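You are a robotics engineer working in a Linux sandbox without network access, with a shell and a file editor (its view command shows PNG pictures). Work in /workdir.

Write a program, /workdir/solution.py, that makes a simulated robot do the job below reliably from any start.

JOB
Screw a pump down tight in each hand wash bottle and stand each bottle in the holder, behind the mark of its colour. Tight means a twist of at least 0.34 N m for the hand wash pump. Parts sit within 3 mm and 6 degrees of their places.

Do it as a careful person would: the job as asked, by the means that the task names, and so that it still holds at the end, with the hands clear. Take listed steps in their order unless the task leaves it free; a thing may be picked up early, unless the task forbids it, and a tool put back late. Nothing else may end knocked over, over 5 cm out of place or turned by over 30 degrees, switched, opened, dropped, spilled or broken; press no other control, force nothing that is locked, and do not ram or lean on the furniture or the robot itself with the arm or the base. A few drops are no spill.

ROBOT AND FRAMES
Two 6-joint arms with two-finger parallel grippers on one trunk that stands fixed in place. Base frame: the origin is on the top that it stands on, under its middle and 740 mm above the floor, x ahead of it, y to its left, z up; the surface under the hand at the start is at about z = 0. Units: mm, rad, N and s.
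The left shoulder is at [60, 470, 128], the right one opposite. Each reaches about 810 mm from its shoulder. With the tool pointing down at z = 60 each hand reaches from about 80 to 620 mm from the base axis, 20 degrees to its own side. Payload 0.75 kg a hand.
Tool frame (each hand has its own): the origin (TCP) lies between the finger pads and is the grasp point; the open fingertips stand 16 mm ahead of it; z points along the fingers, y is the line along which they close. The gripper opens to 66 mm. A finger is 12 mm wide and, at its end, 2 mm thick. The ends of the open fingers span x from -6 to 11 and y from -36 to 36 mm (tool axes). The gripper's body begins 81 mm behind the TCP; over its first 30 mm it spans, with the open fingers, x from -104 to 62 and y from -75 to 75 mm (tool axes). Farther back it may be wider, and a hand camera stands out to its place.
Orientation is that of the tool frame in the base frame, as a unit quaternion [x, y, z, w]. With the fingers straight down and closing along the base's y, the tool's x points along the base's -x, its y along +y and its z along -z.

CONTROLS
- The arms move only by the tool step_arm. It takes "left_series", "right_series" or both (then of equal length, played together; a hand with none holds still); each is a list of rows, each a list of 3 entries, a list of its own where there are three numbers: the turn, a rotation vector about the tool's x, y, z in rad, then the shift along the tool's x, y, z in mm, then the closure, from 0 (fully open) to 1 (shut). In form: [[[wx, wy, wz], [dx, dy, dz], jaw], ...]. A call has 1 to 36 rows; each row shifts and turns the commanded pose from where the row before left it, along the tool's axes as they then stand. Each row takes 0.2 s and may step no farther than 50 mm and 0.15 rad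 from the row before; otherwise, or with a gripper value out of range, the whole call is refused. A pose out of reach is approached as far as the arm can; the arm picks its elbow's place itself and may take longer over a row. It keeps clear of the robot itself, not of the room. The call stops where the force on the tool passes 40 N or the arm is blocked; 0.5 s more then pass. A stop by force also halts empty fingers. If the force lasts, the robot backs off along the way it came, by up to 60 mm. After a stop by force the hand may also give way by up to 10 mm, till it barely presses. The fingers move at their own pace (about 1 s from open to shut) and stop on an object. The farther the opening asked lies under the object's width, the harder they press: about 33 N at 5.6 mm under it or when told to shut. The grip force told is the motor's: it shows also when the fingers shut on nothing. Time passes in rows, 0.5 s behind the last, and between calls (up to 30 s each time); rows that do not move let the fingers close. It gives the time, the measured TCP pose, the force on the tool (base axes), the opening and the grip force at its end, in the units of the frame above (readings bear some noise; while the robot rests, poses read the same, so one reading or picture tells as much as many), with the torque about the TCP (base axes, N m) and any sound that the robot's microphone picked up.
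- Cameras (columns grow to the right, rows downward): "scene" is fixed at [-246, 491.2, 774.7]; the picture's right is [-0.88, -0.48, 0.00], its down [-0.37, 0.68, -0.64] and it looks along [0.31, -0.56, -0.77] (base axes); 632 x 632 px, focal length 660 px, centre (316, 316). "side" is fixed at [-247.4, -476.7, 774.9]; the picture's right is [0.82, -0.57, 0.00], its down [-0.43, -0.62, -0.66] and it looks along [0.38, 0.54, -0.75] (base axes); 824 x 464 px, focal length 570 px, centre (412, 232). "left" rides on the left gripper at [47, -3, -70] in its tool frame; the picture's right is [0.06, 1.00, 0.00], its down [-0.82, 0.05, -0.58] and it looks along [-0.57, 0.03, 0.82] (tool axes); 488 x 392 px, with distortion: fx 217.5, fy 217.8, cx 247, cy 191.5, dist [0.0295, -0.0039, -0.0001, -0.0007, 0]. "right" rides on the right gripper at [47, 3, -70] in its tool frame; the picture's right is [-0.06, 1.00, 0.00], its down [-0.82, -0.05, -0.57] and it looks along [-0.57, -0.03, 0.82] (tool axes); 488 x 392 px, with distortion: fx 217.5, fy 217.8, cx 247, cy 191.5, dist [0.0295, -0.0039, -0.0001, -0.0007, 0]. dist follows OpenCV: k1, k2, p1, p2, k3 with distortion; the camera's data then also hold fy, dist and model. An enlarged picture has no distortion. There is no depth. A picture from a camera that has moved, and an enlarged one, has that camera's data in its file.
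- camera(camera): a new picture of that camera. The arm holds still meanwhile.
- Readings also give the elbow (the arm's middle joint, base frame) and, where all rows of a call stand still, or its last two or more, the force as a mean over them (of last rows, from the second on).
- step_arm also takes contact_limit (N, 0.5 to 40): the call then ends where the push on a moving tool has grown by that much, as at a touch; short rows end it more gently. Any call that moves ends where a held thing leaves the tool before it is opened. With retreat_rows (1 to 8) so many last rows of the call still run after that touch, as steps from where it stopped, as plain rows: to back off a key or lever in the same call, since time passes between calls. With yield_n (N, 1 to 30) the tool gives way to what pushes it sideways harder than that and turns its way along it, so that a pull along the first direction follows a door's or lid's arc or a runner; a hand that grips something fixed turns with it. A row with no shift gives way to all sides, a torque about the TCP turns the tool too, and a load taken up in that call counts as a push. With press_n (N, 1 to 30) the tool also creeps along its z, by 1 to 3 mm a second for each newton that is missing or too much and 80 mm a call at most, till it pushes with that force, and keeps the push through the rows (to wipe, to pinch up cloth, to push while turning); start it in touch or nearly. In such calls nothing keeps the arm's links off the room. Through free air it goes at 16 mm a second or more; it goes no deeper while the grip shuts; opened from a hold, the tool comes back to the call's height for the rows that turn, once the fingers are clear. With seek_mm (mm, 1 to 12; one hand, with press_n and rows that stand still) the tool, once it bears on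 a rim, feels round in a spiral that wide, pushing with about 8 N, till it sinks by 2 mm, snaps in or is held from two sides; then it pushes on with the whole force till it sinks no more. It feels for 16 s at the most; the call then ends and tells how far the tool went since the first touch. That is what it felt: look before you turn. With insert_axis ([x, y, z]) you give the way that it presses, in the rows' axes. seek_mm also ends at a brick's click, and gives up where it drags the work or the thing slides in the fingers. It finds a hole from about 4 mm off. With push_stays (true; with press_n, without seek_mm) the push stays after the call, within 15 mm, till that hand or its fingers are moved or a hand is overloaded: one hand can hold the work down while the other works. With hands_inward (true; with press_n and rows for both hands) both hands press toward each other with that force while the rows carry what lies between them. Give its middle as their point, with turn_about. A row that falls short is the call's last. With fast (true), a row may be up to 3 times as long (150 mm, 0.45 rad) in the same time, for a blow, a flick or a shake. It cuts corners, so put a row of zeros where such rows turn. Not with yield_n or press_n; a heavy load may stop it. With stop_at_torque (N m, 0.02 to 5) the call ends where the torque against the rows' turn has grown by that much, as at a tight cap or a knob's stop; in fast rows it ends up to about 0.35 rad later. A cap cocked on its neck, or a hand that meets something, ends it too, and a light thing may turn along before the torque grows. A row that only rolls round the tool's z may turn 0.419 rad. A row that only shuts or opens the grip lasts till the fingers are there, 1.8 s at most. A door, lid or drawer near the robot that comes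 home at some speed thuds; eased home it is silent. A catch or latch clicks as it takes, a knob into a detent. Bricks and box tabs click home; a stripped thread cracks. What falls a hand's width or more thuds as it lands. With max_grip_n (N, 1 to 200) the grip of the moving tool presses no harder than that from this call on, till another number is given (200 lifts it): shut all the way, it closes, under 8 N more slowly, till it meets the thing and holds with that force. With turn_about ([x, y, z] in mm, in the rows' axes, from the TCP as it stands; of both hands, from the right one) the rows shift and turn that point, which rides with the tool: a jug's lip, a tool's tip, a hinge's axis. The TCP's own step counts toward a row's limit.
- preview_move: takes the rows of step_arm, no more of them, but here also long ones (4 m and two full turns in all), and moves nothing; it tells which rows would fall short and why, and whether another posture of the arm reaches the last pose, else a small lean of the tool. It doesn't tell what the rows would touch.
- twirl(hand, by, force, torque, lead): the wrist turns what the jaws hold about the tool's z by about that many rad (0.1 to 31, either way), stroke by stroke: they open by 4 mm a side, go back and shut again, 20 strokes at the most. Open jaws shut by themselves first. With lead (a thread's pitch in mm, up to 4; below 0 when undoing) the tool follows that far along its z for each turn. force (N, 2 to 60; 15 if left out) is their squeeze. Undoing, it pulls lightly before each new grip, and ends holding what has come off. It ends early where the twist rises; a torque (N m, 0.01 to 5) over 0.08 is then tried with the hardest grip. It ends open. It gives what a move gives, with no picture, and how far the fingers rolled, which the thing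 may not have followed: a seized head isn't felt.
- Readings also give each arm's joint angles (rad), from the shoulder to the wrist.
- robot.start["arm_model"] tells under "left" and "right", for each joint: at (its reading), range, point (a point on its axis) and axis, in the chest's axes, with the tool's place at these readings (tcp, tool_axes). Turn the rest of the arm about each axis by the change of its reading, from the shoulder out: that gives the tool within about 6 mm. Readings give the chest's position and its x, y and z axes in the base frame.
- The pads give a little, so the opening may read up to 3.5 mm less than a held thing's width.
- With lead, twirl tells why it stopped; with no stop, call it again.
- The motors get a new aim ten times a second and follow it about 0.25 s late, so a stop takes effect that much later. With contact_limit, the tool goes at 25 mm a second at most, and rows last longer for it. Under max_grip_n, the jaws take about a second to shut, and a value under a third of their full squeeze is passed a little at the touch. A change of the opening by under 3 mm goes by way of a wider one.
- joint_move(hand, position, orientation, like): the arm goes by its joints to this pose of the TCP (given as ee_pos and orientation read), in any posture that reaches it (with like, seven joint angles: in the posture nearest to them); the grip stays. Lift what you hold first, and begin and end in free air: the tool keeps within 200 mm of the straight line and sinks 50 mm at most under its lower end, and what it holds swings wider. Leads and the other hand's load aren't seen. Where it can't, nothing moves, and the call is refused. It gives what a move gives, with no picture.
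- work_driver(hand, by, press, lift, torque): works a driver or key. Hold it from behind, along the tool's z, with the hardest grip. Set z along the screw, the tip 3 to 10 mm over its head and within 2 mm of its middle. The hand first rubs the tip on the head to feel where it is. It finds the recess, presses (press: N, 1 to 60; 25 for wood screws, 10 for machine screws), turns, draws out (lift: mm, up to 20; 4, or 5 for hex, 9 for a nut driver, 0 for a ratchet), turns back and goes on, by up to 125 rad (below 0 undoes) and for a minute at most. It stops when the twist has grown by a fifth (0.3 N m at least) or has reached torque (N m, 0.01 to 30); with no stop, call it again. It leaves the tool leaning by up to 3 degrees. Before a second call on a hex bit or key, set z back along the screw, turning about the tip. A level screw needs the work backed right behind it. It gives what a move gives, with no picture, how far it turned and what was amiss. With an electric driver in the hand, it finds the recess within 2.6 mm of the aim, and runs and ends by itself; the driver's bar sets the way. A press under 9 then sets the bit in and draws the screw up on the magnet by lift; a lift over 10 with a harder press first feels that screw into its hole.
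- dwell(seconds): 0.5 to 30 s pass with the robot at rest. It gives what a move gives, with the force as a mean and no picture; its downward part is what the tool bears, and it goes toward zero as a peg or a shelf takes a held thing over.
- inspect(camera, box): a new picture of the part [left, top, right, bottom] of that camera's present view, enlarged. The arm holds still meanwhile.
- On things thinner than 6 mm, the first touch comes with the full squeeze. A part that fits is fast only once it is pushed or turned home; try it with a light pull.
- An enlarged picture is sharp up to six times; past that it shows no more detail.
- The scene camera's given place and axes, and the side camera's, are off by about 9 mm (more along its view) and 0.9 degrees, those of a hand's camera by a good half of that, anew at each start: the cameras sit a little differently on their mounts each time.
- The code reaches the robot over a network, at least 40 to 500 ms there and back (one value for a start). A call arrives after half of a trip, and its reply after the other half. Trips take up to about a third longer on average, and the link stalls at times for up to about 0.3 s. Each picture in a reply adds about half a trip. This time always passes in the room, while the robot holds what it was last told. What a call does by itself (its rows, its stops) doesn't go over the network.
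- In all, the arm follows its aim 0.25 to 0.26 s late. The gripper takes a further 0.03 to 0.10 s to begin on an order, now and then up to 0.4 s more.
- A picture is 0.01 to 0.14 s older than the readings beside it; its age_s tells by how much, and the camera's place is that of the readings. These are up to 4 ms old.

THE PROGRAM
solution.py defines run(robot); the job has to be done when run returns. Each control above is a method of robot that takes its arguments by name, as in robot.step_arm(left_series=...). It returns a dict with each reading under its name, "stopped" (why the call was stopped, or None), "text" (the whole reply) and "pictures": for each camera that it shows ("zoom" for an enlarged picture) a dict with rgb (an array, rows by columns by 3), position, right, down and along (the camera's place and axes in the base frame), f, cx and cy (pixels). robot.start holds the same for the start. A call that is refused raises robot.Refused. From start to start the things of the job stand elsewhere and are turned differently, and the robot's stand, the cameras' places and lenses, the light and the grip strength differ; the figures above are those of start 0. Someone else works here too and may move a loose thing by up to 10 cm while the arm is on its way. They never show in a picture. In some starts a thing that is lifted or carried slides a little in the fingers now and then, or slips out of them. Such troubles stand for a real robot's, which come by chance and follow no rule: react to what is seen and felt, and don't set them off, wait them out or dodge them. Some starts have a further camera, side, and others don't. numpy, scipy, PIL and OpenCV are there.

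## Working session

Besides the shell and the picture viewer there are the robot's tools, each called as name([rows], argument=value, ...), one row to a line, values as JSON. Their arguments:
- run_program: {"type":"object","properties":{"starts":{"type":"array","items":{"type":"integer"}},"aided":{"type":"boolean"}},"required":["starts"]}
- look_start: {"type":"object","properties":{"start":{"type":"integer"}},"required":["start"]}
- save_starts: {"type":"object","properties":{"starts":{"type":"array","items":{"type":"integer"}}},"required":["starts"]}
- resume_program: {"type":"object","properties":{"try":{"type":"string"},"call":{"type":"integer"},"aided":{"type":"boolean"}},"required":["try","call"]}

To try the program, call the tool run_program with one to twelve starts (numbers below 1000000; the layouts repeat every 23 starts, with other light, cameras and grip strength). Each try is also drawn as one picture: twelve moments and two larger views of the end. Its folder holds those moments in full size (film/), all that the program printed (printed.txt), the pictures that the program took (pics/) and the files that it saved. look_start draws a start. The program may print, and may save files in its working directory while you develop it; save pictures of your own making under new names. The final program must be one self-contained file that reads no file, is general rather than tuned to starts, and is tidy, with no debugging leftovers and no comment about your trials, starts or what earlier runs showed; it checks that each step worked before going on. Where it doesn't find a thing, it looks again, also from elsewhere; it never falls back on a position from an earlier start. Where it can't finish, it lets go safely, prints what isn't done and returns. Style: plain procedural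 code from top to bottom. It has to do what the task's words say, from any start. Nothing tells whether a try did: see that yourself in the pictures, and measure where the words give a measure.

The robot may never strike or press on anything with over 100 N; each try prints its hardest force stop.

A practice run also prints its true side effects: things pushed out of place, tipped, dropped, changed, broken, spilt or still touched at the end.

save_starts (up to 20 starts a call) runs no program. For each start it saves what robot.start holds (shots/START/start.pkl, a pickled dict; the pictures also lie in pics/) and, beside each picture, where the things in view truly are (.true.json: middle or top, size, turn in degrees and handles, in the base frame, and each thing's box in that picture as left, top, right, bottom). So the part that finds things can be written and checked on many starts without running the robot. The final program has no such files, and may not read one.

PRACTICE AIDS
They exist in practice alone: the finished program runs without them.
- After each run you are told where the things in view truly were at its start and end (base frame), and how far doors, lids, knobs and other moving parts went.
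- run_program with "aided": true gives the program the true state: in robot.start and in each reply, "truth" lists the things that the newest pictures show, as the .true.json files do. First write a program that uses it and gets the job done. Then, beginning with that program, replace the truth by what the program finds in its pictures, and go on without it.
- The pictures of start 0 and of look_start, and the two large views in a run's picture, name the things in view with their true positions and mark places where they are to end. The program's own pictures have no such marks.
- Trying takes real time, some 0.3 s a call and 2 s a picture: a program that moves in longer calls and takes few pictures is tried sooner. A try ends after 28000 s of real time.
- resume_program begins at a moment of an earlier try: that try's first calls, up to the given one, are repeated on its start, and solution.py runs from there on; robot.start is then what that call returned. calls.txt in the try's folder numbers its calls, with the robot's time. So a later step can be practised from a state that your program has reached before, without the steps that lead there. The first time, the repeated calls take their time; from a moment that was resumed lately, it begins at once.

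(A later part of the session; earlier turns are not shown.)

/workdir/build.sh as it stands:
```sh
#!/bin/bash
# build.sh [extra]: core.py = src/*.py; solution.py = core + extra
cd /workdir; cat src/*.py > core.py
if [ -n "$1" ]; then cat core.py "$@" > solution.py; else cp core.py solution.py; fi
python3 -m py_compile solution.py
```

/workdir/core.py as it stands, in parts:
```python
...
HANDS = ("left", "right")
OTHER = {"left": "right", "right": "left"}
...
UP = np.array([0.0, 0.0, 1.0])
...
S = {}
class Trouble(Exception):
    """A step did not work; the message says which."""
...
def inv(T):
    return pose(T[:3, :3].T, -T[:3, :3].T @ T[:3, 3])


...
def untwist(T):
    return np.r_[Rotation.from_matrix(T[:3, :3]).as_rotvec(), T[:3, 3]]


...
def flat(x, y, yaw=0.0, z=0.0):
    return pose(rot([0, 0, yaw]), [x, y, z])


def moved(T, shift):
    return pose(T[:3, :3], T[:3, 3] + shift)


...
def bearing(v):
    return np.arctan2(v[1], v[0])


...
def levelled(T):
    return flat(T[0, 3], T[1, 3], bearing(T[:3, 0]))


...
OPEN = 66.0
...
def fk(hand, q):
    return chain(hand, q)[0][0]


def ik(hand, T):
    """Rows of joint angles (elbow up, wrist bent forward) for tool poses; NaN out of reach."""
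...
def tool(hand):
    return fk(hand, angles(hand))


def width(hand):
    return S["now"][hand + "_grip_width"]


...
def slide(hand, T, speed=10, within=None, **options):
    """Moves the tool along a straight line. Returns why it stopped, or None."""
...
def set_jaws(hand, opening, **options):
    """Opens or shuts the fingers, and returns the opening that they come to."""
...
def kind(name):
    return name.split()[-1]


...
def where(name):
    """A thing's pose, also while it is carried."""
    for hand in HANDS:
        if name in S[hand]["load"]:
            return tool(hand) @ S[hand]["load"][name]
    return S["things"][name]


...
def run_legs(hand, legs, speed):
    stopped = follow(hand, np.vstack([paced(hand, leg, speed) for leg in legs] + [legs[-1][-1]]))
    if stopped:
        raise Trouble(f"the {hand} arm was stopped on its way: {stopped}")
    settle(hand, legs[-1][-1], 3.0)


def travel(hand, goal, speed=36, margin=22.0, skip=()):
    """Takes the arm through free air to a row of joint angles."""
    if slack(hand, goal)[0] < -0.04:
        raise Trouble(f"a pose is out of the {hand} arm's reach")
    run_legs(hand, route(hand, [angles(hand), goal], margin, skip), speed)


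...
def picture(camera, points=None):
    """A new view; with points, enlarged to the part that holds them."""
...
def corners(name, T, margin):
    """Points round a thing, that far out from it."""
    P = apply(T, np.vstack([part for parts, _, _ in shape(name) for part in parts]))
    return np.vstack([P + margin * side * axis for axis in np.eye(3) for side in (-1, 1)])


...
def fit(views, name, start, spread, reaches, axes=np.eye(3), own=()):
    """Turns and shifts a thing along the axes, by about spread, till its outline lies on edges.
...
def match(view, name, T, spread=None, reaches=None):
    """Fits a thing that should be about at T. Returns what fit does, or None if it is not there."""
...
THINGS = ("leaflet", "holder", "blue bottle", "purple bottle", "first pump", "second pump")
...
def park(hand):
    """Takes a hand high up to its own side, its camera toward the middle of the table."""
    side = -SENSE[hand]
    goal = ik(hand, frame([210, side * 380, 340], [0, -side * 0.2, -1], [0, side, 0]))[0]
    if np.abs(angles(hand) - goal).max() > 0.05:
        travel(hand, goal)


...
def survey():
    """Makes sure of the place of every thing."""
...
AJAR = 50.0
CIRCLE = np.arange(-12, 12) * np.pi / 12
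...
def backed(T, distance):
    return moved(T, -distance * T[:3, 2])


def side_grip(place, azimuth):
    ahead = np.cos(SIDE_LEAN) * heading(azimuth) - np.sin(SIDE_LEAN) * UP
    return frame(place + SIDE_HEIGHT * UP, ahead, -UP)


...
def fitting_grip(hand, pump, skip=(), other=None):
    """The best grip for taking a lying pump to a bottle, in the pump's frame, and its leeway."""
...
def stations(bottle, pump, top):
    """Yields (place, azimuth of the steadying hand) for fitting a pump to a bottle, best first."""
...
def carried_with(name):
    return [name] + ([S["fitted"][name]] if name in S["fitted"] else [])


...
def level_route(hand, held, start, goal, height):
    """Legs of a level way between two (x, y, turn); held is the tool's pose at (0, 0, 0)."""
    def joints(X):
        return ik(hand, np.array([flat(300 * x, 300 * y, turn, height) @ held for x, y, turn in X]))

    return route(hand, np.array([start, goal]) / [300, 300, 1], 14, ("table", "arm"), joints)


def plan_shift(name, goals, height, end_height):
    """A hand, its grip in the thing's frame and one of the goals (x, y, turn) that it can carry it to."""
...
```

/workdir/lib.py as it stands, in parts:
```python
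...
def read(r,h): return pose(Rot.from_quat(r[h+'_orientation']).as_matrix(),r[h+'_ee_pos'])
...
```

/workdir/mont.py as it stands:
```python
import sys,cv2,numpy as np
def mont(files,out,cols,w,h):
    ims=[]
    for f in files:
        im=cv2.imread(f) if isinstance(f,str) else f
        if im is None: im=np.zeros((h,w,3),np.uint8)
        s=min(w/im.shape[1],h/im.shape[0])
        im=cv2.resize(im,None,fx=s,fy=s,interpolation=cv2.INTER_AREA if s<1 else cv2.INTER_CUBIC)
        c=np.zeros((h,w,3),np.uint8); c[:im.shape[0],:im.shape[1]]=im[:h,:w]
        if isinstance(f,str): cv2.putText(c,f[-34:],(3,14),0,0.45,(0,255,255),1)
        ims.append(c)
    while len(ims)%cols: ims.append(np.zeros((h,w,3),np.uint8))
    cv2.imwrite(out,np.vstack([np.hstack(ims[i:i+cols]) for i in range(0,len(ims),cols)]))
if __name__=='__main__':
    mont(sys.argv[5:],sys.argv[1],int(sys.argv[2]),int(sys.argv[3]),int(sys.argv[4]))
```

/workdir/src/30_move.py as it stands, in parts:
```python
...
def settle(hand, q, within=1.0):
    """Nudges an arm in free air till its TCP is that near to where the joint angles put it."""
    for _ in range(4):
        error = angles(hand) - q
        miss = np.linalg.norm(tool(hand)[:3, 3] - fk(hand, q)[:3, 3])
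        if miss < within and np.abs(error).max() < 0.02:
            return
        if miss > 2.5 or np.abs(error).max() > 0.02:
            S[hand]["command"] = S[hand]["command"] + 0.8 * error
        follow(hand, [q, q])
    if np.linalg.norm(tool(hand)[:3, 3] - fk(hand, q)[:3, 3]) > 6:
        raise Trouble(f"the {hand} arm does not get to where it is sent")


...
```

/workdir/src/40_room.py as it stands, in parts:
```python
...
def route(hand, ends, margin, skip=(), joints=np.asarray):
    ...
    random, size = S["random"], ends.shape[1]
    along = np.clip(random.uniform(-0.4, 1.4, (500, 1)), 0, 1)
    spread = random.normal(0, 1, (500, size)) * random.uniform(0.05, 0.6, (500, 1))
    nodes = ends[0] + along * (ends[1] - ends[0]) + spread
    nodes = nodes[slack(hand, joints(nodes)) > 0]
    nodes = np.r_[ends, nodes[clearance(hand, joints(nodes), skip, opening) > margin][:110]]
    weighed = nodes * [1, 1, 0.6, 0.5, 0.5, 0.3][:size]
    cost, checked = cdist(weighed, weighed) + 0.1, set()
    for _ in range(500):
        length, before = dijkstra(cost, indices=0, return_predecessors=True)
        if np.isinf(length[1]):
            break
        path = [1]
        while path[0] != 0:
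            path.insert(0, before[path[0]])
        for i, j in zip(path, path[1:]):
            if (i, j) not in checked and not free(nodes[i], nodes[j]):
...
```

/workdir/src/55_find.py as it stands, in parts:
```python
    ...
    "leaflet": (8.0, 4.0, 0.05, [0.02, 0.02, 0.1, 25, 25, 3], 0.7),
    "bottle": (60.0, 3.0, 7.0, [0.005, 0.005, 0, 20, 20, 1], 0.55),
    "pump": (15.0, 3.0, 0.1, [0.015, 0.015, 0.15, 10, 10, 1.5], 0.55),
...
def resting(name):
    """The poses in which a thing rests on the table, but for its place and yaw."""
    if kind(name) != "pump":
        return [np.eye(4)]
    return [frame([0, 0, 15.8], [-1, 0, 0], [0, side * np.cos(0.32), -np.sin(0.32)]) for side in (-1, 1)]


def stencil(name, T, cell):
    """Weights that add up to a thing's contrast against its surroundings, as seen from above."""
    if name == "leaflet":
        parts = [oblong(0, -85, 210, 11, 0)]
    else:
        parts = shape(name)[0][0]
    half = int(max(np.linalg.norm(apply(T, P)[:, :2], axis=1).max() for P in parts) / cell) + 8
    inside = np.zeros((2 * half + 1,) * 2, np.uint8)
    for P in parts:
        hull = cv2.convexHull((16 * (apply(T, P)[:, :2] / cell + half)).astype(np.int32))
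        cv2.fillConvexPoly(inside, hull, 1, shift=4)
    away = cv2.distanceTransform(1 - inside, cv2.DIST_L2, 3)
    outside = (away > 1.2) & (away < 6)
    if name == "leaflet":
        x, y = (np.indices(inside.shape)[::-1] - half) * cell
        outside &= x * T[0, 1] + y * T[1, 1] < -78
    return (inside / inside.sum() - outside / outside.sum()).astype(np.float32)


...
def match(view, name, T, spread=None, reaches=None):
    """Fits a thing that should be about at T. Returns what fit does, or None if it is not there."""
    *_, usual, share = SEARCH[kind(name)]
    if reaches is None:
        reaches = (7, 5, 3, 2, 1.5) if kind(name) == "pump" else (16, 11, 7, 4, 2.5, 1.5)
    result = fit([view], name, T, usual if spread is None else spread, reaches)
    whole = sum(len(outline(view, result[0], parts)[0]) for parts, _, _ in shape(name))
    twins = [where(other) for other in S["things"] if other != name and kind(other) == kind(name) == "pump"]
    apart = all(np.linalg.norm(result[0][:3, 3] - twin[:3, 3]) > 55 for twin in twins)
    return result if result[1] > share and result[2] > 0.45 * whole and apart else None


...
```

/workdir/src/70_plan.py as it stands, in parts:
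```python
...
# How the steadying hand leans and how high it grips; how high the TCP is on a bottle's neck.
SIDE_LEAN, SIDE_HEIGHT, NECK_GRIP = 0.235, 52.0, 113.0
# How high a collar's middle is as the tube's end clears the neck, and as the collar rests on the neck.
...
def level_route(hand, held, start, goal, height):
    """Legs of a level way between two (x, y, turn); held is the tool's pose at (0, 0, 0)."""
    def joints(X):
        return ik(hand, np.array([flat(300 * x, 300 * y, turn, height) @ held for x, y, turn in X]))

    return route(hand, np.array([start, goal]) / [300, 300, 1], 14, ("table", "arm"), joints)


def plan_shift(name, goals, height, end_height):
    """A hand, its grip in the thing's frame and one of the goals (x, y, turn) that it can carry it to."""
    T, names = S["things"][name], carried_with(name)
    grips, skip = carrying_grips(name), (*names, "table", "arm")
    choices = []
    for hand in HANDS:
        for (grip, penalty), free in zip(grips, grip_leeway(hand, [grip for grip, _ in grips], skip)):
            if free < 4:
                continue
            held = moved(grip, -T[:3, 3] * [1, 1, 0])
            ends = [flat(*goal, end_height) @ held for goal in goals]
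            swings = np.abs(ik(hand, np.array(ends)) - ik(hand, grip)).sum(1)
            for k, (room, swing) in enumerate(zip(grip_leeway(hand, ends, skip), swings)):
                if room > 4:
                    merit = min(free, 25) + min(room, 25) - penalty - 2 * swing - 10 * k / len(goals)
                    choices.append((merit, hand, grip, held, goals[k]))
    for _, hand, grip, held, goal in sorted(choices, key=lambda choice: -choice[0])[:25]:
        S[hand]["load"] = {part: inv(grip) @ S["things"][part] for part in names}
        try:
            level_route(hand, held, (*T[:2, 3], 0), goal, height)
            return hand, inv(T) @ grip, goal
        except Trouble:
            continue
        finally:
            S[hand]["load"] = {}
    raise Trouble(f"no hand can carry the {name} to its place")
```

```bash
cd /workdir; export OPENBLAS_NUM_THREADS=1; sed -i 's/\/ \[300, 300, 1\], 14,/\/ [300, 300, 1], 10,/; s/key=lambda choice: -choice\[0\])\[:25\]/key=lambda choice: -choice[0])[:12]/' src/70_plan.py; sed -i 's/for _ in range(500):/for _ in range(200):/' src/40_room.py; sed -i 's/,38,7)/,41,7)/' t.py; ./build.sh; (timeout 500 python3 -u t.py 'range(0,12)' > p1.out & timeout 500 python3 -u t.py 'range(12,23)' > p2.out; wait); cat p1.out p2.out
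```

```text
0 blue bottle [  36. -140.] right az 0.96 side 23 pump 16 ins 36 n8  MOVE right tilt 0.00 ->(-20,-180,0.0)
0 purple bottle [130. 126.] left az 0.96 side 22 pump 15 ins 36 n6  RELAY left tilt 0.30 ->(280,285,1.0) MOVE left tilt 0.00 ->(130,180,0.0)
   place right tilt 0.00 ->(187,12,-0.3)
   place left tilt 0.15 ->(210,-81,0.0)
   9.4s
1 blue bottle [184. -84.] right az -0.96 side 22 pump 30 ins 36 n8  MOVE right tilt 0.00 ->(190,-135,0.0)
1 purple bottle [ 28. 134.] left az 0.96 side 22 pump 18 ins 39 n5  MOVE left tilt 0.00 ->(10,165,0.0)
   place right tilt 0.00 ->(226,42,0.0)
   place left tilt 0.00 ->(220,137,0.0)
   6.0s
2 blue bottle [ 124. -102.] right az -0.96 side 22 pump 10 ins 38 n7  MOVE right tilt 0.00 ->(70,-165,0.0)
2 purple bottle [  3. 129.] left az -0.96 side 23 pump 55 ins 36 n7  RELAY left tilt 0.15 ->(295,270,0.5) MOVE left tilt 0.00 ->(-20,180,0.0)
   place right tilt 0.15 ->(185,94,0.0)
   place left tilt 0.00 ->(193,-1,0.0)
   6.5s
3 blue bottle [ 193. -127.] right az -0.72 side 27 pump 29 ins 36 n9  RELAY right tilt 0.00 ->(145,-255,-0.5) MOVE right tilt 0.00 ->(205,-195,0.0)
3 purple bottle [ -3. 130.] left az -0.96 side 23 pump 35 ins 36 n7  MOVE left tilt 0.00 ->(-20,180,0.0)
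   place right tilt 0.15 ->(207,88,0.0)
   place left tilt 0.00 ->(217,-7,-0.5)
   6.6s
4 blue bottle [ 143. -130.] right az -1.20 side 25 pump 22 ins 39 n6 
4 FAIL Trouble('no hand can carry the second pump to its place')
   2.9s
5 blue bottle [  21. -135.] right az 0.96 side 23 pump 18 ins 35 n7  MOVE right tilt 0.00 ->(-20,-180,0.0)
5 purple bottle [ 25. 102.] left az 1.08 side 24 pump 33 ins 38 n6  MOVE left tilt 0.00 ->(130,150,0.0)
   place right tilt 0.00 ->(213,-90,-0.3)
   place left tilt 0.00 ->(139,-31,0.0)
   5.7s
6 FAIL Trouble('no hand can carry the first pump to its place')
   0.7s
7 blue bottle [68. 93.] right az 0.96 side 23 pump 18 ins 35 n7  MOVE right tilt 0.25 ->(-20,-180,0.0)
7 purple bottle [ 65. 215.] left az 0.36 side 20 pump 47 ins 36 n7  RELAY left tilt 0.30 ->(250,360,1.6)
7 FAIL Trouble('no hand can carry the blue bottle to its place')
   5.3s
8 blue bottle [  65. -139.] right az 0.96 side 23 pump 23 ins 36 n8  MOVE right tilt 0.00 ->(-20,-180,0.0)
8 purple bottle [105. 128.] left az 0.96 side 26 pump 21 ins 37 n5  MOVE left tilt 0.00 ->(100,165,0.0)
   place right tilt 0.00 ->(187,-10,-0.3)
   place right tilt 0.45 ->(192,-105,-0.3)
   5.9s
9 blue bottle [  -4. -211.] right az 0.84 side 17 pump 34 ins 35 n7 
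9 purple bottle [ 67. 181.] left az 0.84 side 25 pump 55 ins 36 n7  RELAY left tilt 0.00 ->(220,255,-1.0)
   place right tilt 0.00 ->(133,8,-0.3)
   place left tilt 0.15 ->(173,-79,0.8)
   20.2s
10 blue bottle [ 170. -152.] right az 0.12 side 26 pump 24 ins 36 n7  RELAY right tilt 0.30 ->(295,-315,-1.0) MOVE right tilt 0.00 ->(160,-225,0.0)
10 purple bottle [ 15. 145.] left az -1.08 side 15 pump 19 ins 36 n8  MOVE left tilt 0.00 ->(-20,165,0.0)
   place right tilt 0.15 ->(184,71,0.0)
   place left tilt 0.00 ->(197,-23,0.0)
   6.5s
11 blue bottle [  51. -137.] right az -0.48 side 31 pump 41 ins 36 n6  RELAY right tilt 0.60 ->(250,-315,-1.0) MOVE right tilt 0.00 ->(40,-210,0.0)
11 purple bottle [150. 107.] left az 1.08 side 25 pump 47 ins 37 n7  RELAY left tilt 0.00 ->(265,300,0.5) MOVE left tilt 0.00 ->(145,135,0.0)
   place right tilt 0.00 ->(212,-133,-0.3)
   place left tilt 0.00 ->(187,-42,0.0)
   7.4s
12 blue bottle [  71. -144.] right az -0.96 side 33 pump 39 ins 38 n6 
12 purple bottle [ 17. 196.] left az 0.72 side 29 pump 30 ins 39 n6  RELAY left tilt 0.15 ->(205,315,1.0)
   place right tilt 0.30 ->(243,125,0.3)
   place left tilt 0.00 ->(216,34,0.0)
   8.4s
13 blue bottle [  68. -103.] right az -0.84 side 26 pump 51 ins 36 n10  MOVE right tilt 0.00 ->(220,-165,-0.3)
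13 purple bottle [156. 265.] left az 0.24 side 25 pump 40 ins 31 n7  RELAY left tilt 0.00 ->(265,345,-1.0) MOVE left tilt 0.25 ->(70,255,0.0)
   place right tilt 0.30 ->(198,113,0.0)
   place left tilt 0.30 ->(216,19,0.0)
   6.6s
14 blue bottle [112. -96.] right az 0.12 side 22 pump 46 ins 39 n5  MOVE right tilt 0.00 ->(220,-240,-0.3)
14 purple bottle [ 58. 102.] left az 0.60 side 24 pump 75 ins 36 n6  RELAY left tilt 0.15 ->(310,345,-0.5) MOVE left tilt 0.00 ->(55,180,0.0)
   place right tilt 0.15 ->(235,87,0.8)
   place left tilt 0.00 ->(231,-8,0.0)
   7.1s
15 blue bottle [   3. -124.] right az 0.96 side 23 pump 20 ins 36 n7  MOVE right tilt 0.00 ->(-20,-180,0.0)
15 purple bottle [ 20. 197.] left az -0.84 side 24 pump 11 ins 36 n7  MOVE left tilt 0.00 ->(-5,195,0.0)
   place right tilt 0.30 ->(205,112,0.0)
   place left tilt 0.00 ->(193,18,0.0)
   4.5s
16 blue bottle [ 135. -112.] right az -0.36 side 23 pump 20 ins 34 n8  MOVE right tilt 0.00 ->(115,-165,0.0)
16 purple bottle [ 68. 179.] left az 0.72 side 32 pump 10 ins 36 n7  MOVE left tilt 0.00 ->(55,180,0.0)
   place right tilt 0.30 ->(249,89,0.0)
   place left tilt 0.00 ->(239,-6,0.0)
   5.9s
17 blue bottle [  34. -206.] right az -0.60 side 37 pump 27 ins 36 n6 
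17 purple bottle [ 92. 151.] left az 0.48 side 25 pump 64 ins 35 n7  RELAY left tilt 0.15 ->(325,330,0.5) MOVE left tilt 0.00 ->(55,195,0.0)
   place right tilt 0.15 ->(211,76,0.0)
   place left tilt 0.00 ->(226,-18,0.0)
   6.6s
18 blue bottle [ 100. -147.] right az 0.84 side 24 pump 52 ins 35 n8  MOVE right tilt 0.00 ->(-5,-195,0.0)
18 purple bottle [189. 186.] left az 0.48 side 27 pump 55 ins 36 n8  RELAY left tilt 0.45 ->(295,360,-0.5) MOVE left tilt 0.00 ->(205,240,0.0)
   place right tilt 0.00 ->(162,59,-0.3)
   place left tilt 0.00 ->(164,-36,-0.3)
   8.0s
19 blue bottle [ 145. -133.] right az -0.12 side 28 pump 57 ins 33 n7  RELAY right tilt 0.30 ->(295,-315,-1.0) MOVE right tilt 0.00 ->(100,-225,0.0)
19 purple bottle [227. 174.] left az 0.12 side 23 pump 21 ins 36 n6  MOVE left tilt 0.25 ->(130,255,0.0)
   place right tilt 0.15 ->(206,63,1.8)
   place left tilt 0.15 ->(194,-31,0.8)
   8.1s
20 blue bottle [ 88. -99.] right az -1.20 side 24 pump 21 ins 39 n6  MOVE right tilt 0.00 ->(40,-120,0.0)
20 purple bottle [  5. 150.] left az -0.96 side 23 pump 57 ins 36 n7  RELAY left tilt 0.30 ->(265,345,-1.0) MOVE left tilt 0.00 ->(-20,180,0.0)
   place left tilt 0.30 ->(205,114,0.0)
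   place left tilt 0.00 ->(240,26,0.0)
   7.1s
21 blue bottle [   0. -160.] right az 0.96 side 23 pump 13 ins 36 n7  MOVE right tilt 0.00 ->(-20,-180,0.0)
21 purple bottle [ 18. 130.] left az -0.96 side 23 pump 40 ins 36 n7  MOVE left tilt 0.00 ->(-20,180,0.0)
   place right tilt 0.15 ->(210,65,-0.3)
   place left tilt 0.00 ->(222,-29,0.0)
   5.6s
22 blue bottle [ 118. -137.] right az -0.72 side 22 pump 25 ins 36 n8  MOVE right tilt 0.00 ->(190,-165,0.0)
22 purple bottle [ 23. 217.] left az 0.48 side 33 pump 27 ins 36 n6  RELAY left tilt 0.15 ->(235,285,1.0) MOVE left tilt 0.00 ->(25,225,0.0)
   place right tilt 0.30 ->(202,107,0.0)
   place left tilt 0.00 ->(181,14,0.0)
   5.3s
```

```bash
cd /workdir; cat > src/80_work.py <<'E'
# ---------------------------------------------------------------- handling things

def sight(hand, name):
    """Looks closely at a thing from where the hand is, and notes its place."""
    T = S["things"][name]
    found = match(picture(hand, corners(name, T, 15)), name, T)
    log("sight", hand, name, found and (found[0][:3, 3], found[0][:3, 3] - T[:3, 3], found[1], found[2]))
    if not found:
        S["sure"].discard(name)
        raise Trouble(f"the {name} is not where it was")
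    S["things"][name] = found[0]


def take(hand, name, grip, opening, size):
    """Closes a hand on a thing, at a grip given in the thing's frame, where it is that thick."""
    names = carried_with(name)
    if abs(width(hand) - opening) > 3:
        set_jaws(hand, opening)
    travel(hand, ik(hand, backed(where(name) @ grip, 70))[0])
    sight(hand, name)
    slide(hand, backed(where(name) @ grip, 32), within=1.0)
    sight(hand, name)
    if slide(hand, where(name) @ grip, 6, within=1.0):
        raise Trouble(f"the {hand} hand met something on its way to the {name}")
    log("at grip", untwist(inv(where(name) @ grip) @ tool(hand)))
    if abs(set_jaws(hand, 0) - size) > 4:
        raise Trouble(f"the {name} is not in the {hand} hand")
    log("gripped", width(hand), untwist(inv(where(name) @ grip) @ tool(hand)))
    S[hand]["load"] = {part: inv(tool(hand)) @ where(part) for part in names}


def release(hand, opening, back=70):
    """Opens a hand and draws it back."""
    for name in list(S[hand]["load"]):
        S["things"][name] = where(name)
    S[hand].update(load={}, laden=False)
    set_jaws(hand, opening)
    slide(hand, backed(tool(hand), back))


def shift(name, goals, height, end_height):
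    """Carries a thing, low and level, to one of the goals (x, y, turn) and sets it down."""
    hand, grip, goal = plan_shift(name, goals, height, end_height)
    park(OTHER[hand])
    take(hand, name, grip, AJAR, 25 if kind(name) == "bottle" and name not in S["fitted"] else 31)
    start, here = tool(hand), where(name)[:2, 3]
    held = moved(start, [*-here, 0])
    S[hand]["laden"] = kind(name) == "bottle"
    slide(hand, moved(start, height * UP), 6, within=1.5)
    log("lifted", width(hand), tool(hand)[:3, 3] - start[:3, 3])
    run_legs(hand, level_route(hand, held, (*here, 0), goal, height), 14)
    end = flat(*goal, end_height) @ held
    slide(hand, moved(end, height * UP), within=1.0)
    S[hand]["laden"] = False
    slide(hand, end, 3)
    log("down", width(hand), tool(hand)[:3, 3] - end[:3, 3])
    release(hand, AJAR)
    sight(hand, name)


E
cat > x_dev.py <<'E'
import pickle,sys,time
sys.path.insert(0,'/workdir')
np.set_printoptions(precision=2,suppress=True,linewidth=170)
def log(*a):
    print('%6.1f'%S['now'].get('time_s',0),*[fmt(x) for x in a],flush=True)
def fmt(x):
    if isinstance(x,(tuple,list)): return '('+' '.join(fmt(y) for y in x)+')'
    if isinstance(x,float): return '%.2f'%x
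    return str(x)
def save_state(name='state.pkl'):
    pickle.dump({k:v for k,v in S.items() if k!='robot'},open(name,'wb'))
    log('saved',name,'calls',CALLS[0])
CALLS=[0]
class Counting:
    def __init__(s,r): s.r=r; s.start=r.start; s.Refused=r.Refused
    def __getattr__(s,k):
        f=getattr(s.r,k)
        def g(**kw):
            r=f(**kw); CALLS[0]+=1
            if r.get('stopped'): log('   STOP',r['stopped'])
            if 'sound' in r.get('text','').lower() or 'heard' in r.get('text','').lower(): log('   SOUND',[l for l in r['text'].split('\n') if 'sound' in l.lower() or 'heard' in l.lower()])
            if r.get('truth'): S['truth']=r['truth']
            return r
        return g
def load_state(robot,path,calls=0):
    S.update(pickle.load(open(path,'rb'))); S['robot']=Counting(robot); CALLS[0]=calls
    if 'left_ee_pos' in robot.start: S['now']=robot.start
    S.setdefault('fitted',{})
    for h in HANDS: S[h].setdefault('laden',False)
def ft(hand):
    n=S['now']; return 'F',np.array(n.get(hand+'_mean force',n[hand+'_contact_force'])),'M',np.array(n[hand+'_torque']),'w',n[hand+'_grip_width'],n[hand+'_grip_force']
def snap(*cams):
    for c in cams:
        if c in S['lens']: S['robot'].camera(camera=c)
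E
cat > x1.py <<'E'
def run(robot):
    load_state(robot,'/workdir/runs/012_start8/state.pkl',66)
    S['sure']=set(); survey()
    for n in THINGS: log(n,where(n)[:3,3])
    b='purple bottle'; pump=max(('first pump','second pump'),key=lambda p:where(p)[1,3]); top='left'; side='right'
    place,az=next(stations(b,pump,top)); log(place,az)
    shift(b,[(*place[:2],a) for a in CIRCLE[np.argsort(abs(CIRCLE))]],5,0)
    park(top)
    S['job']=(b,pump,top,side,az)
    take(side,b,inv(where(b))@side_grip(where(b)[:3,3],az),OPEN,57)
    log(*ft(side)); snap('scene','side')
    grip,free=fitting_grip(top,pump); log(free)
    take(top,pump,grip,AJAR,31)
    slide(top,moved(tool(top),30*UP))
    picture(top); snap('scene')
    log(*ft(top))
    save_state()
E
./build.sh x_dev.py x1.py
```

```text
(no output)
```

resume_program(try="012_start8", call=66)

```text
start 8: the program ran to its end; ended at 293 s after 65 calls; force stops 0; side effects: wash blue pump is still touched; wash purple is still touched; picture: runs/014_start8/film.png
truly, at the start (base frame, mm): bottle holder middle [184.0, -58.0, 14.0], turned -87.0 degrees; hand wash bottle middle [65.0, -139.0, 56.0], turned -70.0 degrees; hand wash bottle middle [105.0, 128.0, 56.0], turned -34.0 degrees; hand wash pump middle [166.0, 248.0, 11.0], turned -105.0 degrees; hand wash pump middle [126.0, -275.0, 11.0], turned -90.0 degrees; hand wash leaflet middle [386.0, -48.0, 133.0], turned -100.0 degrees
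truly, at the end (base frame, mm): bottle holder middle [184.0, -58.0, 14.0], turned -87.0 degrees; hand wash bottle middle [65.0, -139.0, 56.0], turned -70.0 degrees; hand wash bottle middle [100.0, 172.0, 56.0], turned -44.0 degrees; hand wash pump middle [166.0, 247.0, 42.0], turned -104.0 degrees; hand wash pump middle [126.0, -275.0, 11.0], turned -90.0 degrees; hand wash leaflet middle [386.0, -48.0, 133.0], turned -100.0 degrees
 190.8 leaflet [386.04 -45.09  -2.11]
 190.8 holder [184.06 -60.46   1.27]
 190.8 blue bottle [  62.21 -136.64   -4.29]
 190.8 purple bottle [102.39 134.38  -5.6 ]
 190.8 first pump [134.66 269.39  18.36]
 190.8 second pump [  89.69 -263.12   18.15]
 190.8 [100. 165.   0.] 2.47
 204.0 sight left purple bottle ([105.94 127.7   -3.28] [ 3.55 -6.68  2.32] 0.89 120)
 210.1 sight left purple bottle ([105.87 127.34  -2.05] [-0.07 -0.36  1.23] 0.94 116)
 217.6 at grip [-0.    0.   -0.    0.32  0.65  0.62]
 219.9 gripped 24.40 [ 0.   -0.    0.   -0.18 -0.09 -2.26]
 221.5 lifted 24.40 [ 0.91 -0.11  5.51]
 236.4 down 23.90 [-0.06  0.6  -0.05]
 241.9 sight left purple bottle ([ 99.77 174.16  -1.46] [-0.27  7.81  0.63] 0.96 118)
 255.2 sight right purple bottle ([100.43 175.14   0.98] [0.66 0.98 2.44] 0.80 129)
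 257.8 sight right purple bottle ([100.53 175.29   0.06] [ 0.1   0.15 -0.92] 0.84 122)
 265.4 at grip [-0.    0.01  0.01  5.21  1.78  1.17]
 268.1 gripped 53.60 [-0.01  0.01  0.01  6.71  2.58  0.51]
 268.1 F [-0.98 -1.45  0.16] M [ 0.06  0.   -0.05] w 53.60 22.50
 268.1 14.23
 276.0 sight left first pump ([133.09 269.17  17.33] [-1.57 -0.22 -1.03] 0.71 142)
 281.1 sight left first pump ([134.03 269.16  16.34] [ 0.95 -0.01 -0.99] 0.72 126)
 287.9 at grip [ 0.    0.    0.    0.03 -0.31 -0.41]
 290.2 gripped 30.20 [ 0.    0.   -0.   -0.22 -0.57 -0.46]
 292.6 F [-1.   0.  -3.5] M [-0.06  0.02 -0.01] w 30.20 22.10
 292.6 saved state.pkl calls 131
```

```bash
cd /workdir; ls runs/014_start8/pics | tail -20; tail -70 runs/014_start8/calls.txt | cut -c1-200
```

```text
103_zoom.json
103_zoom.png
129_zoom.json
129_zoom.png
134_zoom.json
134_zoom.png
136_zoom.json
136_zoom.png
144_scene.json
144_scene.png
145_side.json
145_side.png
147_zoom.json
147_zoom.png
151_zoom.json
151_zoom.png
160_left.json
160_left.png
161_scene.json
161_scene.png
62 186.0 s camera
63 188.2 s camera
64 190.3 s camera
65 192.1 s camera
66 190.8 s step_arm
67 191.0 s camera
68 191.9 s camera
69 196.5 s step_arm
70 197.5 s step_arm
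71 202.8 s step_arm
72 204.0 s step_arm
73 204.2 s inspect
74 206.6 s step_arm
75 207.7 s step_arm
76 208.9 s step_arm
77 210.1 s step_arm
78 210.3 s inspect
79 213.0 s step_arm
80 214.2 s step_arm
81 215.3 s step_arm
82 216.5 s step_arm
83 217.6 s step_arm
84 219.0 s step_arm
85 219.9 s step_arm
86 221.5 s step_arm
87 223.8 s step_arm
88 225.0 s step_arm
89 226.1 s step_arm
90 227.3 s step_arm
91 228.5 s step_arm
92 230.0 s step_arm
93 231.2 s step_arm
94 232.3 s step_arm
95 233.5 s step_arm
96 234.7 s step_arm
97 236.4 s step_arm
98 238.0 s step_arm
99 238.9 s step_arm
100 241.9 s step_arm
101 242.2 s inspect
102 247.8 s step_arm
103 248.9 s step_arm
104 255.2 s step_arm
105 255.5 s inspect
106 257.8 s step_arm
107 258.1 s inspect
108 260.8 s step_arm
109 262.0 s step_arm
110 263.1 s step_arm
111 264.3 s step_arm
112 265.4 s step_arm
113 267.1 s step_arm
114 268.1 s step_arm
115 268.3 s camera
116 268.7 s camera
117 276.0 s step_arm
118 276.2 s inspect
119 278.8 s step_arm
120 280.0 s step_arm
121 281.1 s step_arm
122 281.4 s inspect
123 284.4 s step_arm
124 285.5 s step_arm
125 286.8 s step_arm
126 287.9 s step_arm
127 289.3 s step_arm
128 290.2 s step_arm
129 292.6 s step_arm
130 292.8 s camera
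131 293.2 s camera
```

View /workdir/runs/014_start8/film.png

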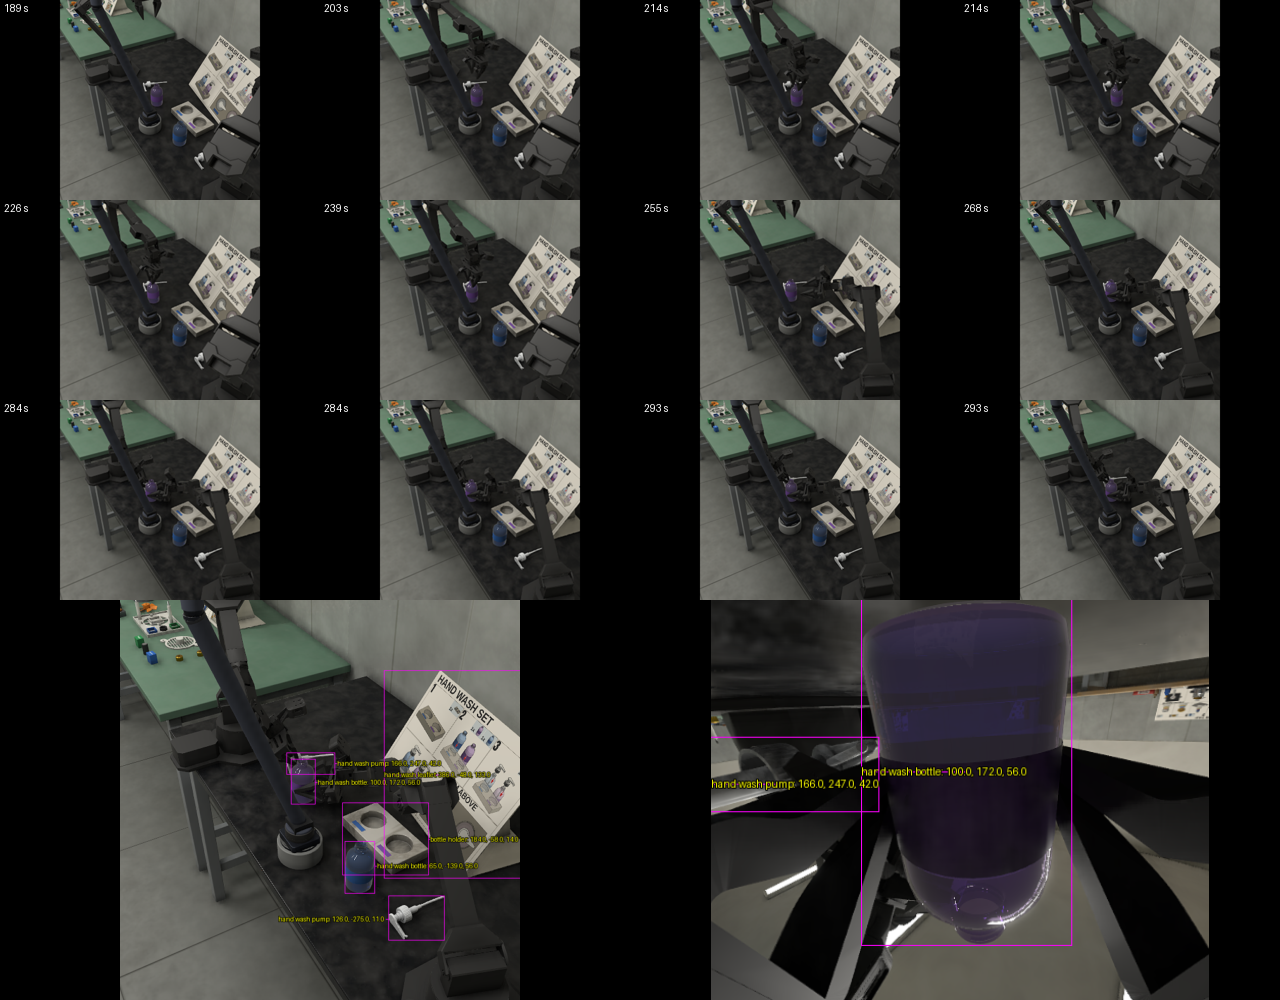

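```bash
cd /workdir; P=runs/014_start8/pics; ls $P; python3 mont.py v/a.png 3 520 420 $(ls $P/*zoom.png) $P/160_left.png $P/145_side.png
```

```text
091_left.json
091_left.png
092_right.json
092_right.png
098_zoom.json
098_zoom.png
103_zoom.json
103_zoom.png
129_zoom.json
129_zoom.png
134_zoom.json
134_zoom.png
136_zoom.json
136_zoom.png
144_scene.json
144_scene.png
145_side.json
145_side.png
147_zoom.json
147_zoom.png
151_zoom.json
151_zoom.png
160_left.json
160_left.png
161_scene.json
161_scene.png
```

View /workdir/v/a.png

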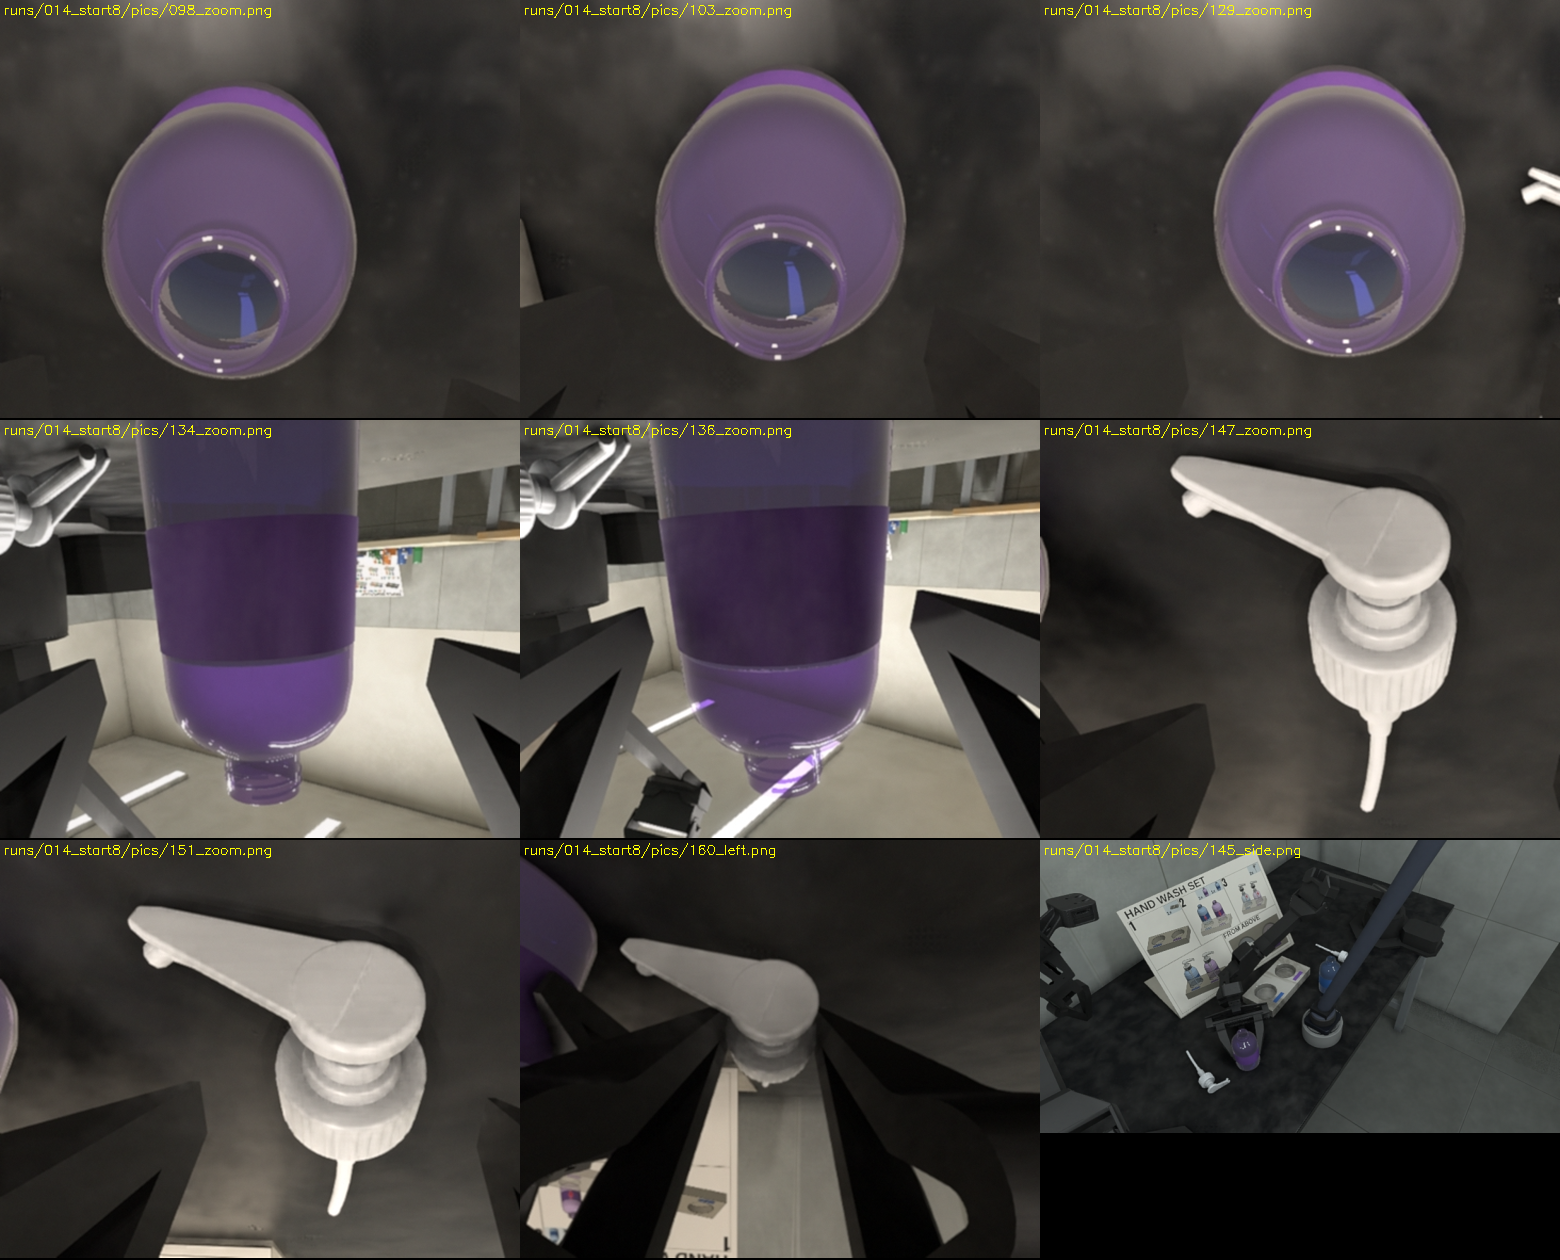

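```bash
cd /workdir; python3 - <<'E'
s=open('src/55_find.py').read()
s=s.replace('''def stencil(name''','''def at_rest(name, T):
    """The pose nearest to T in which a thing rests on the table."""
    if kind(name) != "pump":
        return levelled(T)
    poses = [flat(T[0, 3], T[1, 3], bearing(-T[:3, 2])) @ rest for rest in resting(name)]
    return max(poses, key=lambda rest: rest[:3, 0] @ T[:3, 0])


def stencil(name''')
s=s.replace('result = fit([view], name, T, usual if spread is None else spread, reaches)','result = fit([view], name, at_rest(name, T), usual if spread is None else spread, reaches)')
s=s.replace('[0.005, 0.005, 0, 20, 20, 1]','[0.005, 0.005, 0, 20, 20, 0.3]')
open('src/55_find.py','w').write(s)
s=open('src/30_move.py').read()
s=s.replace('''        if miss < within and''','''        if S.get('verbose'): log('  settle',hand,tool(hand)[:3,3]-fk(hand,q)[:3,3],error*1000,*ft(hand))
        if miss < within and''')
open('src/30_move.py','w').write(s)
E
sed -i 's/0.235, 52.0, 113.0/0.235, 52.0, 115.0/' src/70_plan.py
sed -i 's/^    log("lifted".*/&; inhand(hand,name)/; s/^    log("down".*/&; inhand(hand,name)/' src/80_work.py
cat >> x_dev.py <<'E'
def inhand(hand,name):
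    T=where(name); v=picture(hand)
    R,share,n,_=fit([v],name,T,[.08,.08,.1*(kind(name)=='pump'),3,3,3],(7,5,3,2,1.5))
    log('inhand',name,'rot',Rotation.from_matrix(R[:3,:3]@T[:3,:3].T).as_rotvec()*57.3,'shift',R[:3,3]-T[:3,3],share,n,'toolx',tool(hand)[:3,0])
    return R
E
sed -i "s/    S\['sure'\]=set(); survey()/&; S['verbose']=1/" x1.py
./build.sh x_dev.py x1.py
```

```text
(no output)
```

resume_program(try="012_start8", call=66)

```text
start 8: the program ran to its end; ended at 295 s after 67 calls; force stops 0; side effects: wash blue pump is still touched; wash purple is still touched; picture: runs/015_start8/film.png
truly, at the start (base frame, mm): bottle holder middle [184.0, -58.0, 14.0], turned -87.0 degrees; hand wash bottle middle [65.0, -139.0, 56.0], turned -70.0 degrees; hand wash bottle middle [105.0, 128.0, 56.0], turned -34.0 degrees; hand wash pump middle [166.0, 248.0, 11.0], turned -105.0 degrees; hand wash pump middle [126.0, -275.0, 11.0], turned -90.0 degrees; hand wash leaflet middle [386.0, -48.0, 133.0], turned -100.0 degrees
truly, at the end (base frame, mm): bottle holder middle [184.0, -58.0, 14.0], turned -87.0 degrees; hand wash bottle middle [65.0, -139.0, 56.0], turned -70.0 degrees; hand wash bottle middle [98.0, 169.0, 56.0], turned -36.0 degrees; hand wash pump middle [166.0, 247.0, 41.0], turned -105.0 degrees; hand wash pump middle [126.0, -275.0, 11.0], turned -90.0 degrees; hand wash leaflet middle [386.0, -48.0, 133.0], turned -100.0 degrees
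57.1   settle right [-1.13  0.79  1.06] [ 2.39 -0.32 -3.65 -1.32 -0.73  2.02] F [-1.3 -2.3  1. ] M [ 0.07 -0.04 -0.03] w 66.10 0.00
 258.3   settle right [-1.02  0.69  0.86] [ 2.14 -0.1  -3.43 -1.41 -0.56  2.02] F [0.1 0.3 0.8] M [ 0.01 -0.03 -0.01] w 66.10 0.00
 259.4   settle right [-1.02  0.6   0.56] [ 2.08  0.22 -3.16 -1.55 -0.5   2.02] F [ 0.2 -0.1  0.3] M [ 0.01 -0.02 -0.02] w 66.10 0.00
 260.6 sight right purple bottle ([ 99.52 169.57   0.06] [-0.33  0.3   0.08] 0.83 125)
 263.6   settle right [0.14 0.52 2.96] [ 0.81 -8.33  5.15  0.08 -5.97  0.42] F [-1.9 -4.3  0.9] M [-0.03 -0.02  0.04] w 66.10 0.10
 264.7   settle right [-0.65  0.5   0.47] [ 0.76  3.77 -7.71 -0.46  4.19  2.42] F [-2.2 -7.3  1.8] M [ 0.03 -0.05 -0.06] w 66.10 0.00
 264.7 at grip [-0.   -0.   -0.   -0.65  0.02  0.68]
 267.3 gripped 54.00 [-0.01 -0.   -0.   -0.88  0.38  0.72]
 267.3 F [-1.14 -2.84  2.12] M [-0.11  0.02  0.03] w 54.00 22.40
 267.3 18.39
 275.4   settle left [0.3 0.8 0. ] [ -8.94  -7.73   1.23   8.68  -3.74 -10.87] F [-0.4 -2.4  0.6] M [ 0.1  -0.03 -0.06] w 50.30 0.10
 275.4 sight left first pump ([135.8  268.65  15.61] [ 2.24 -4.03 -0.37] 0.92 151)
 278.2   settle left [ 0.97  1.34 -1.7 ] [-7.13 -0.45  6.52 -0.75 -9.42 -5.44] F [-1.3 -0.4  1.8] M [ 0.06 -0.02  0.02] w 50.30 0.00
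 279.4   settle left [ 1.35  1.74 -1.3 ] [-5.51  2.96  3.53  0.38 -1.1  -3.44] F [0.8 1.9 0. ] M [ 0.    0.02 -0.03] w 50.30 0.00
 280.5   settle left [-0.17 -0.85  0.56] [-3.42 -3.24 -1.65  2.34 -2.99 -1.44] F [ 0.9 -0.4 -2. ] M [ 0.03 -0.04 -0.01] w 50.30 0.00
 281.7   settle left [ 0.4  -0.8  -0.33] [-4.05  3.89 -2.04 -1.25 -3.02  5.56] F [0.9 0.1 0.4] M [-0.01  0.03 -0.04] w 50.30 0.10
 281.7 sight left first pump ([136.05 268.52  15.34] [ 0.25 -0.13 -0.27] 0.94 136)
 284.9   settle left [-0.7   0.52 -1.08] [-2.6  -1.06  2.81  3.9  -8.39 -8.23] F [-0.7  0.5  1.3] M [ 0.01 -0.03  0.03] w 50.30 0.10
 286.1   settle left [-0.31  0.55 -0.95] [-2.7  -0.48  2.73  1.83 -6.8  -8.23] F [0.9 1.1 0.5] M [-0.03  0.05 -0.05] w 50.30 0.10
 287.2   settle left [-0.8  -1.86  0.04] [-2.38  1.33 -4.7   3.84 -5.01 -8.23] F [-0.3  1.7 -0.4] M [ 0.03 -0.02  0.05] w 50.30 0.10
 288.4   settle left [-0.55 -0.85 -0.33] [ 1.34  2.67 -1.29 -1.64 -2.6   7.77] F [ 0.1 -0.7  1.8] M [-0.02  0.05 -0.04] w 50.30 0.10
 289.5 at grip [ 0.    0.   -0.    0.47 -0.02 -0.68]
 292.0 gripped 30.20 [ 0.01  0.01  0.    0.57  0.26 -0.38]
 294.3 F [-1.4 -0.5 -3. ] M [-0.09 -0.01 -0.02] w 30.20 21.70
 294.3 saved state.pkl calls 133
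```

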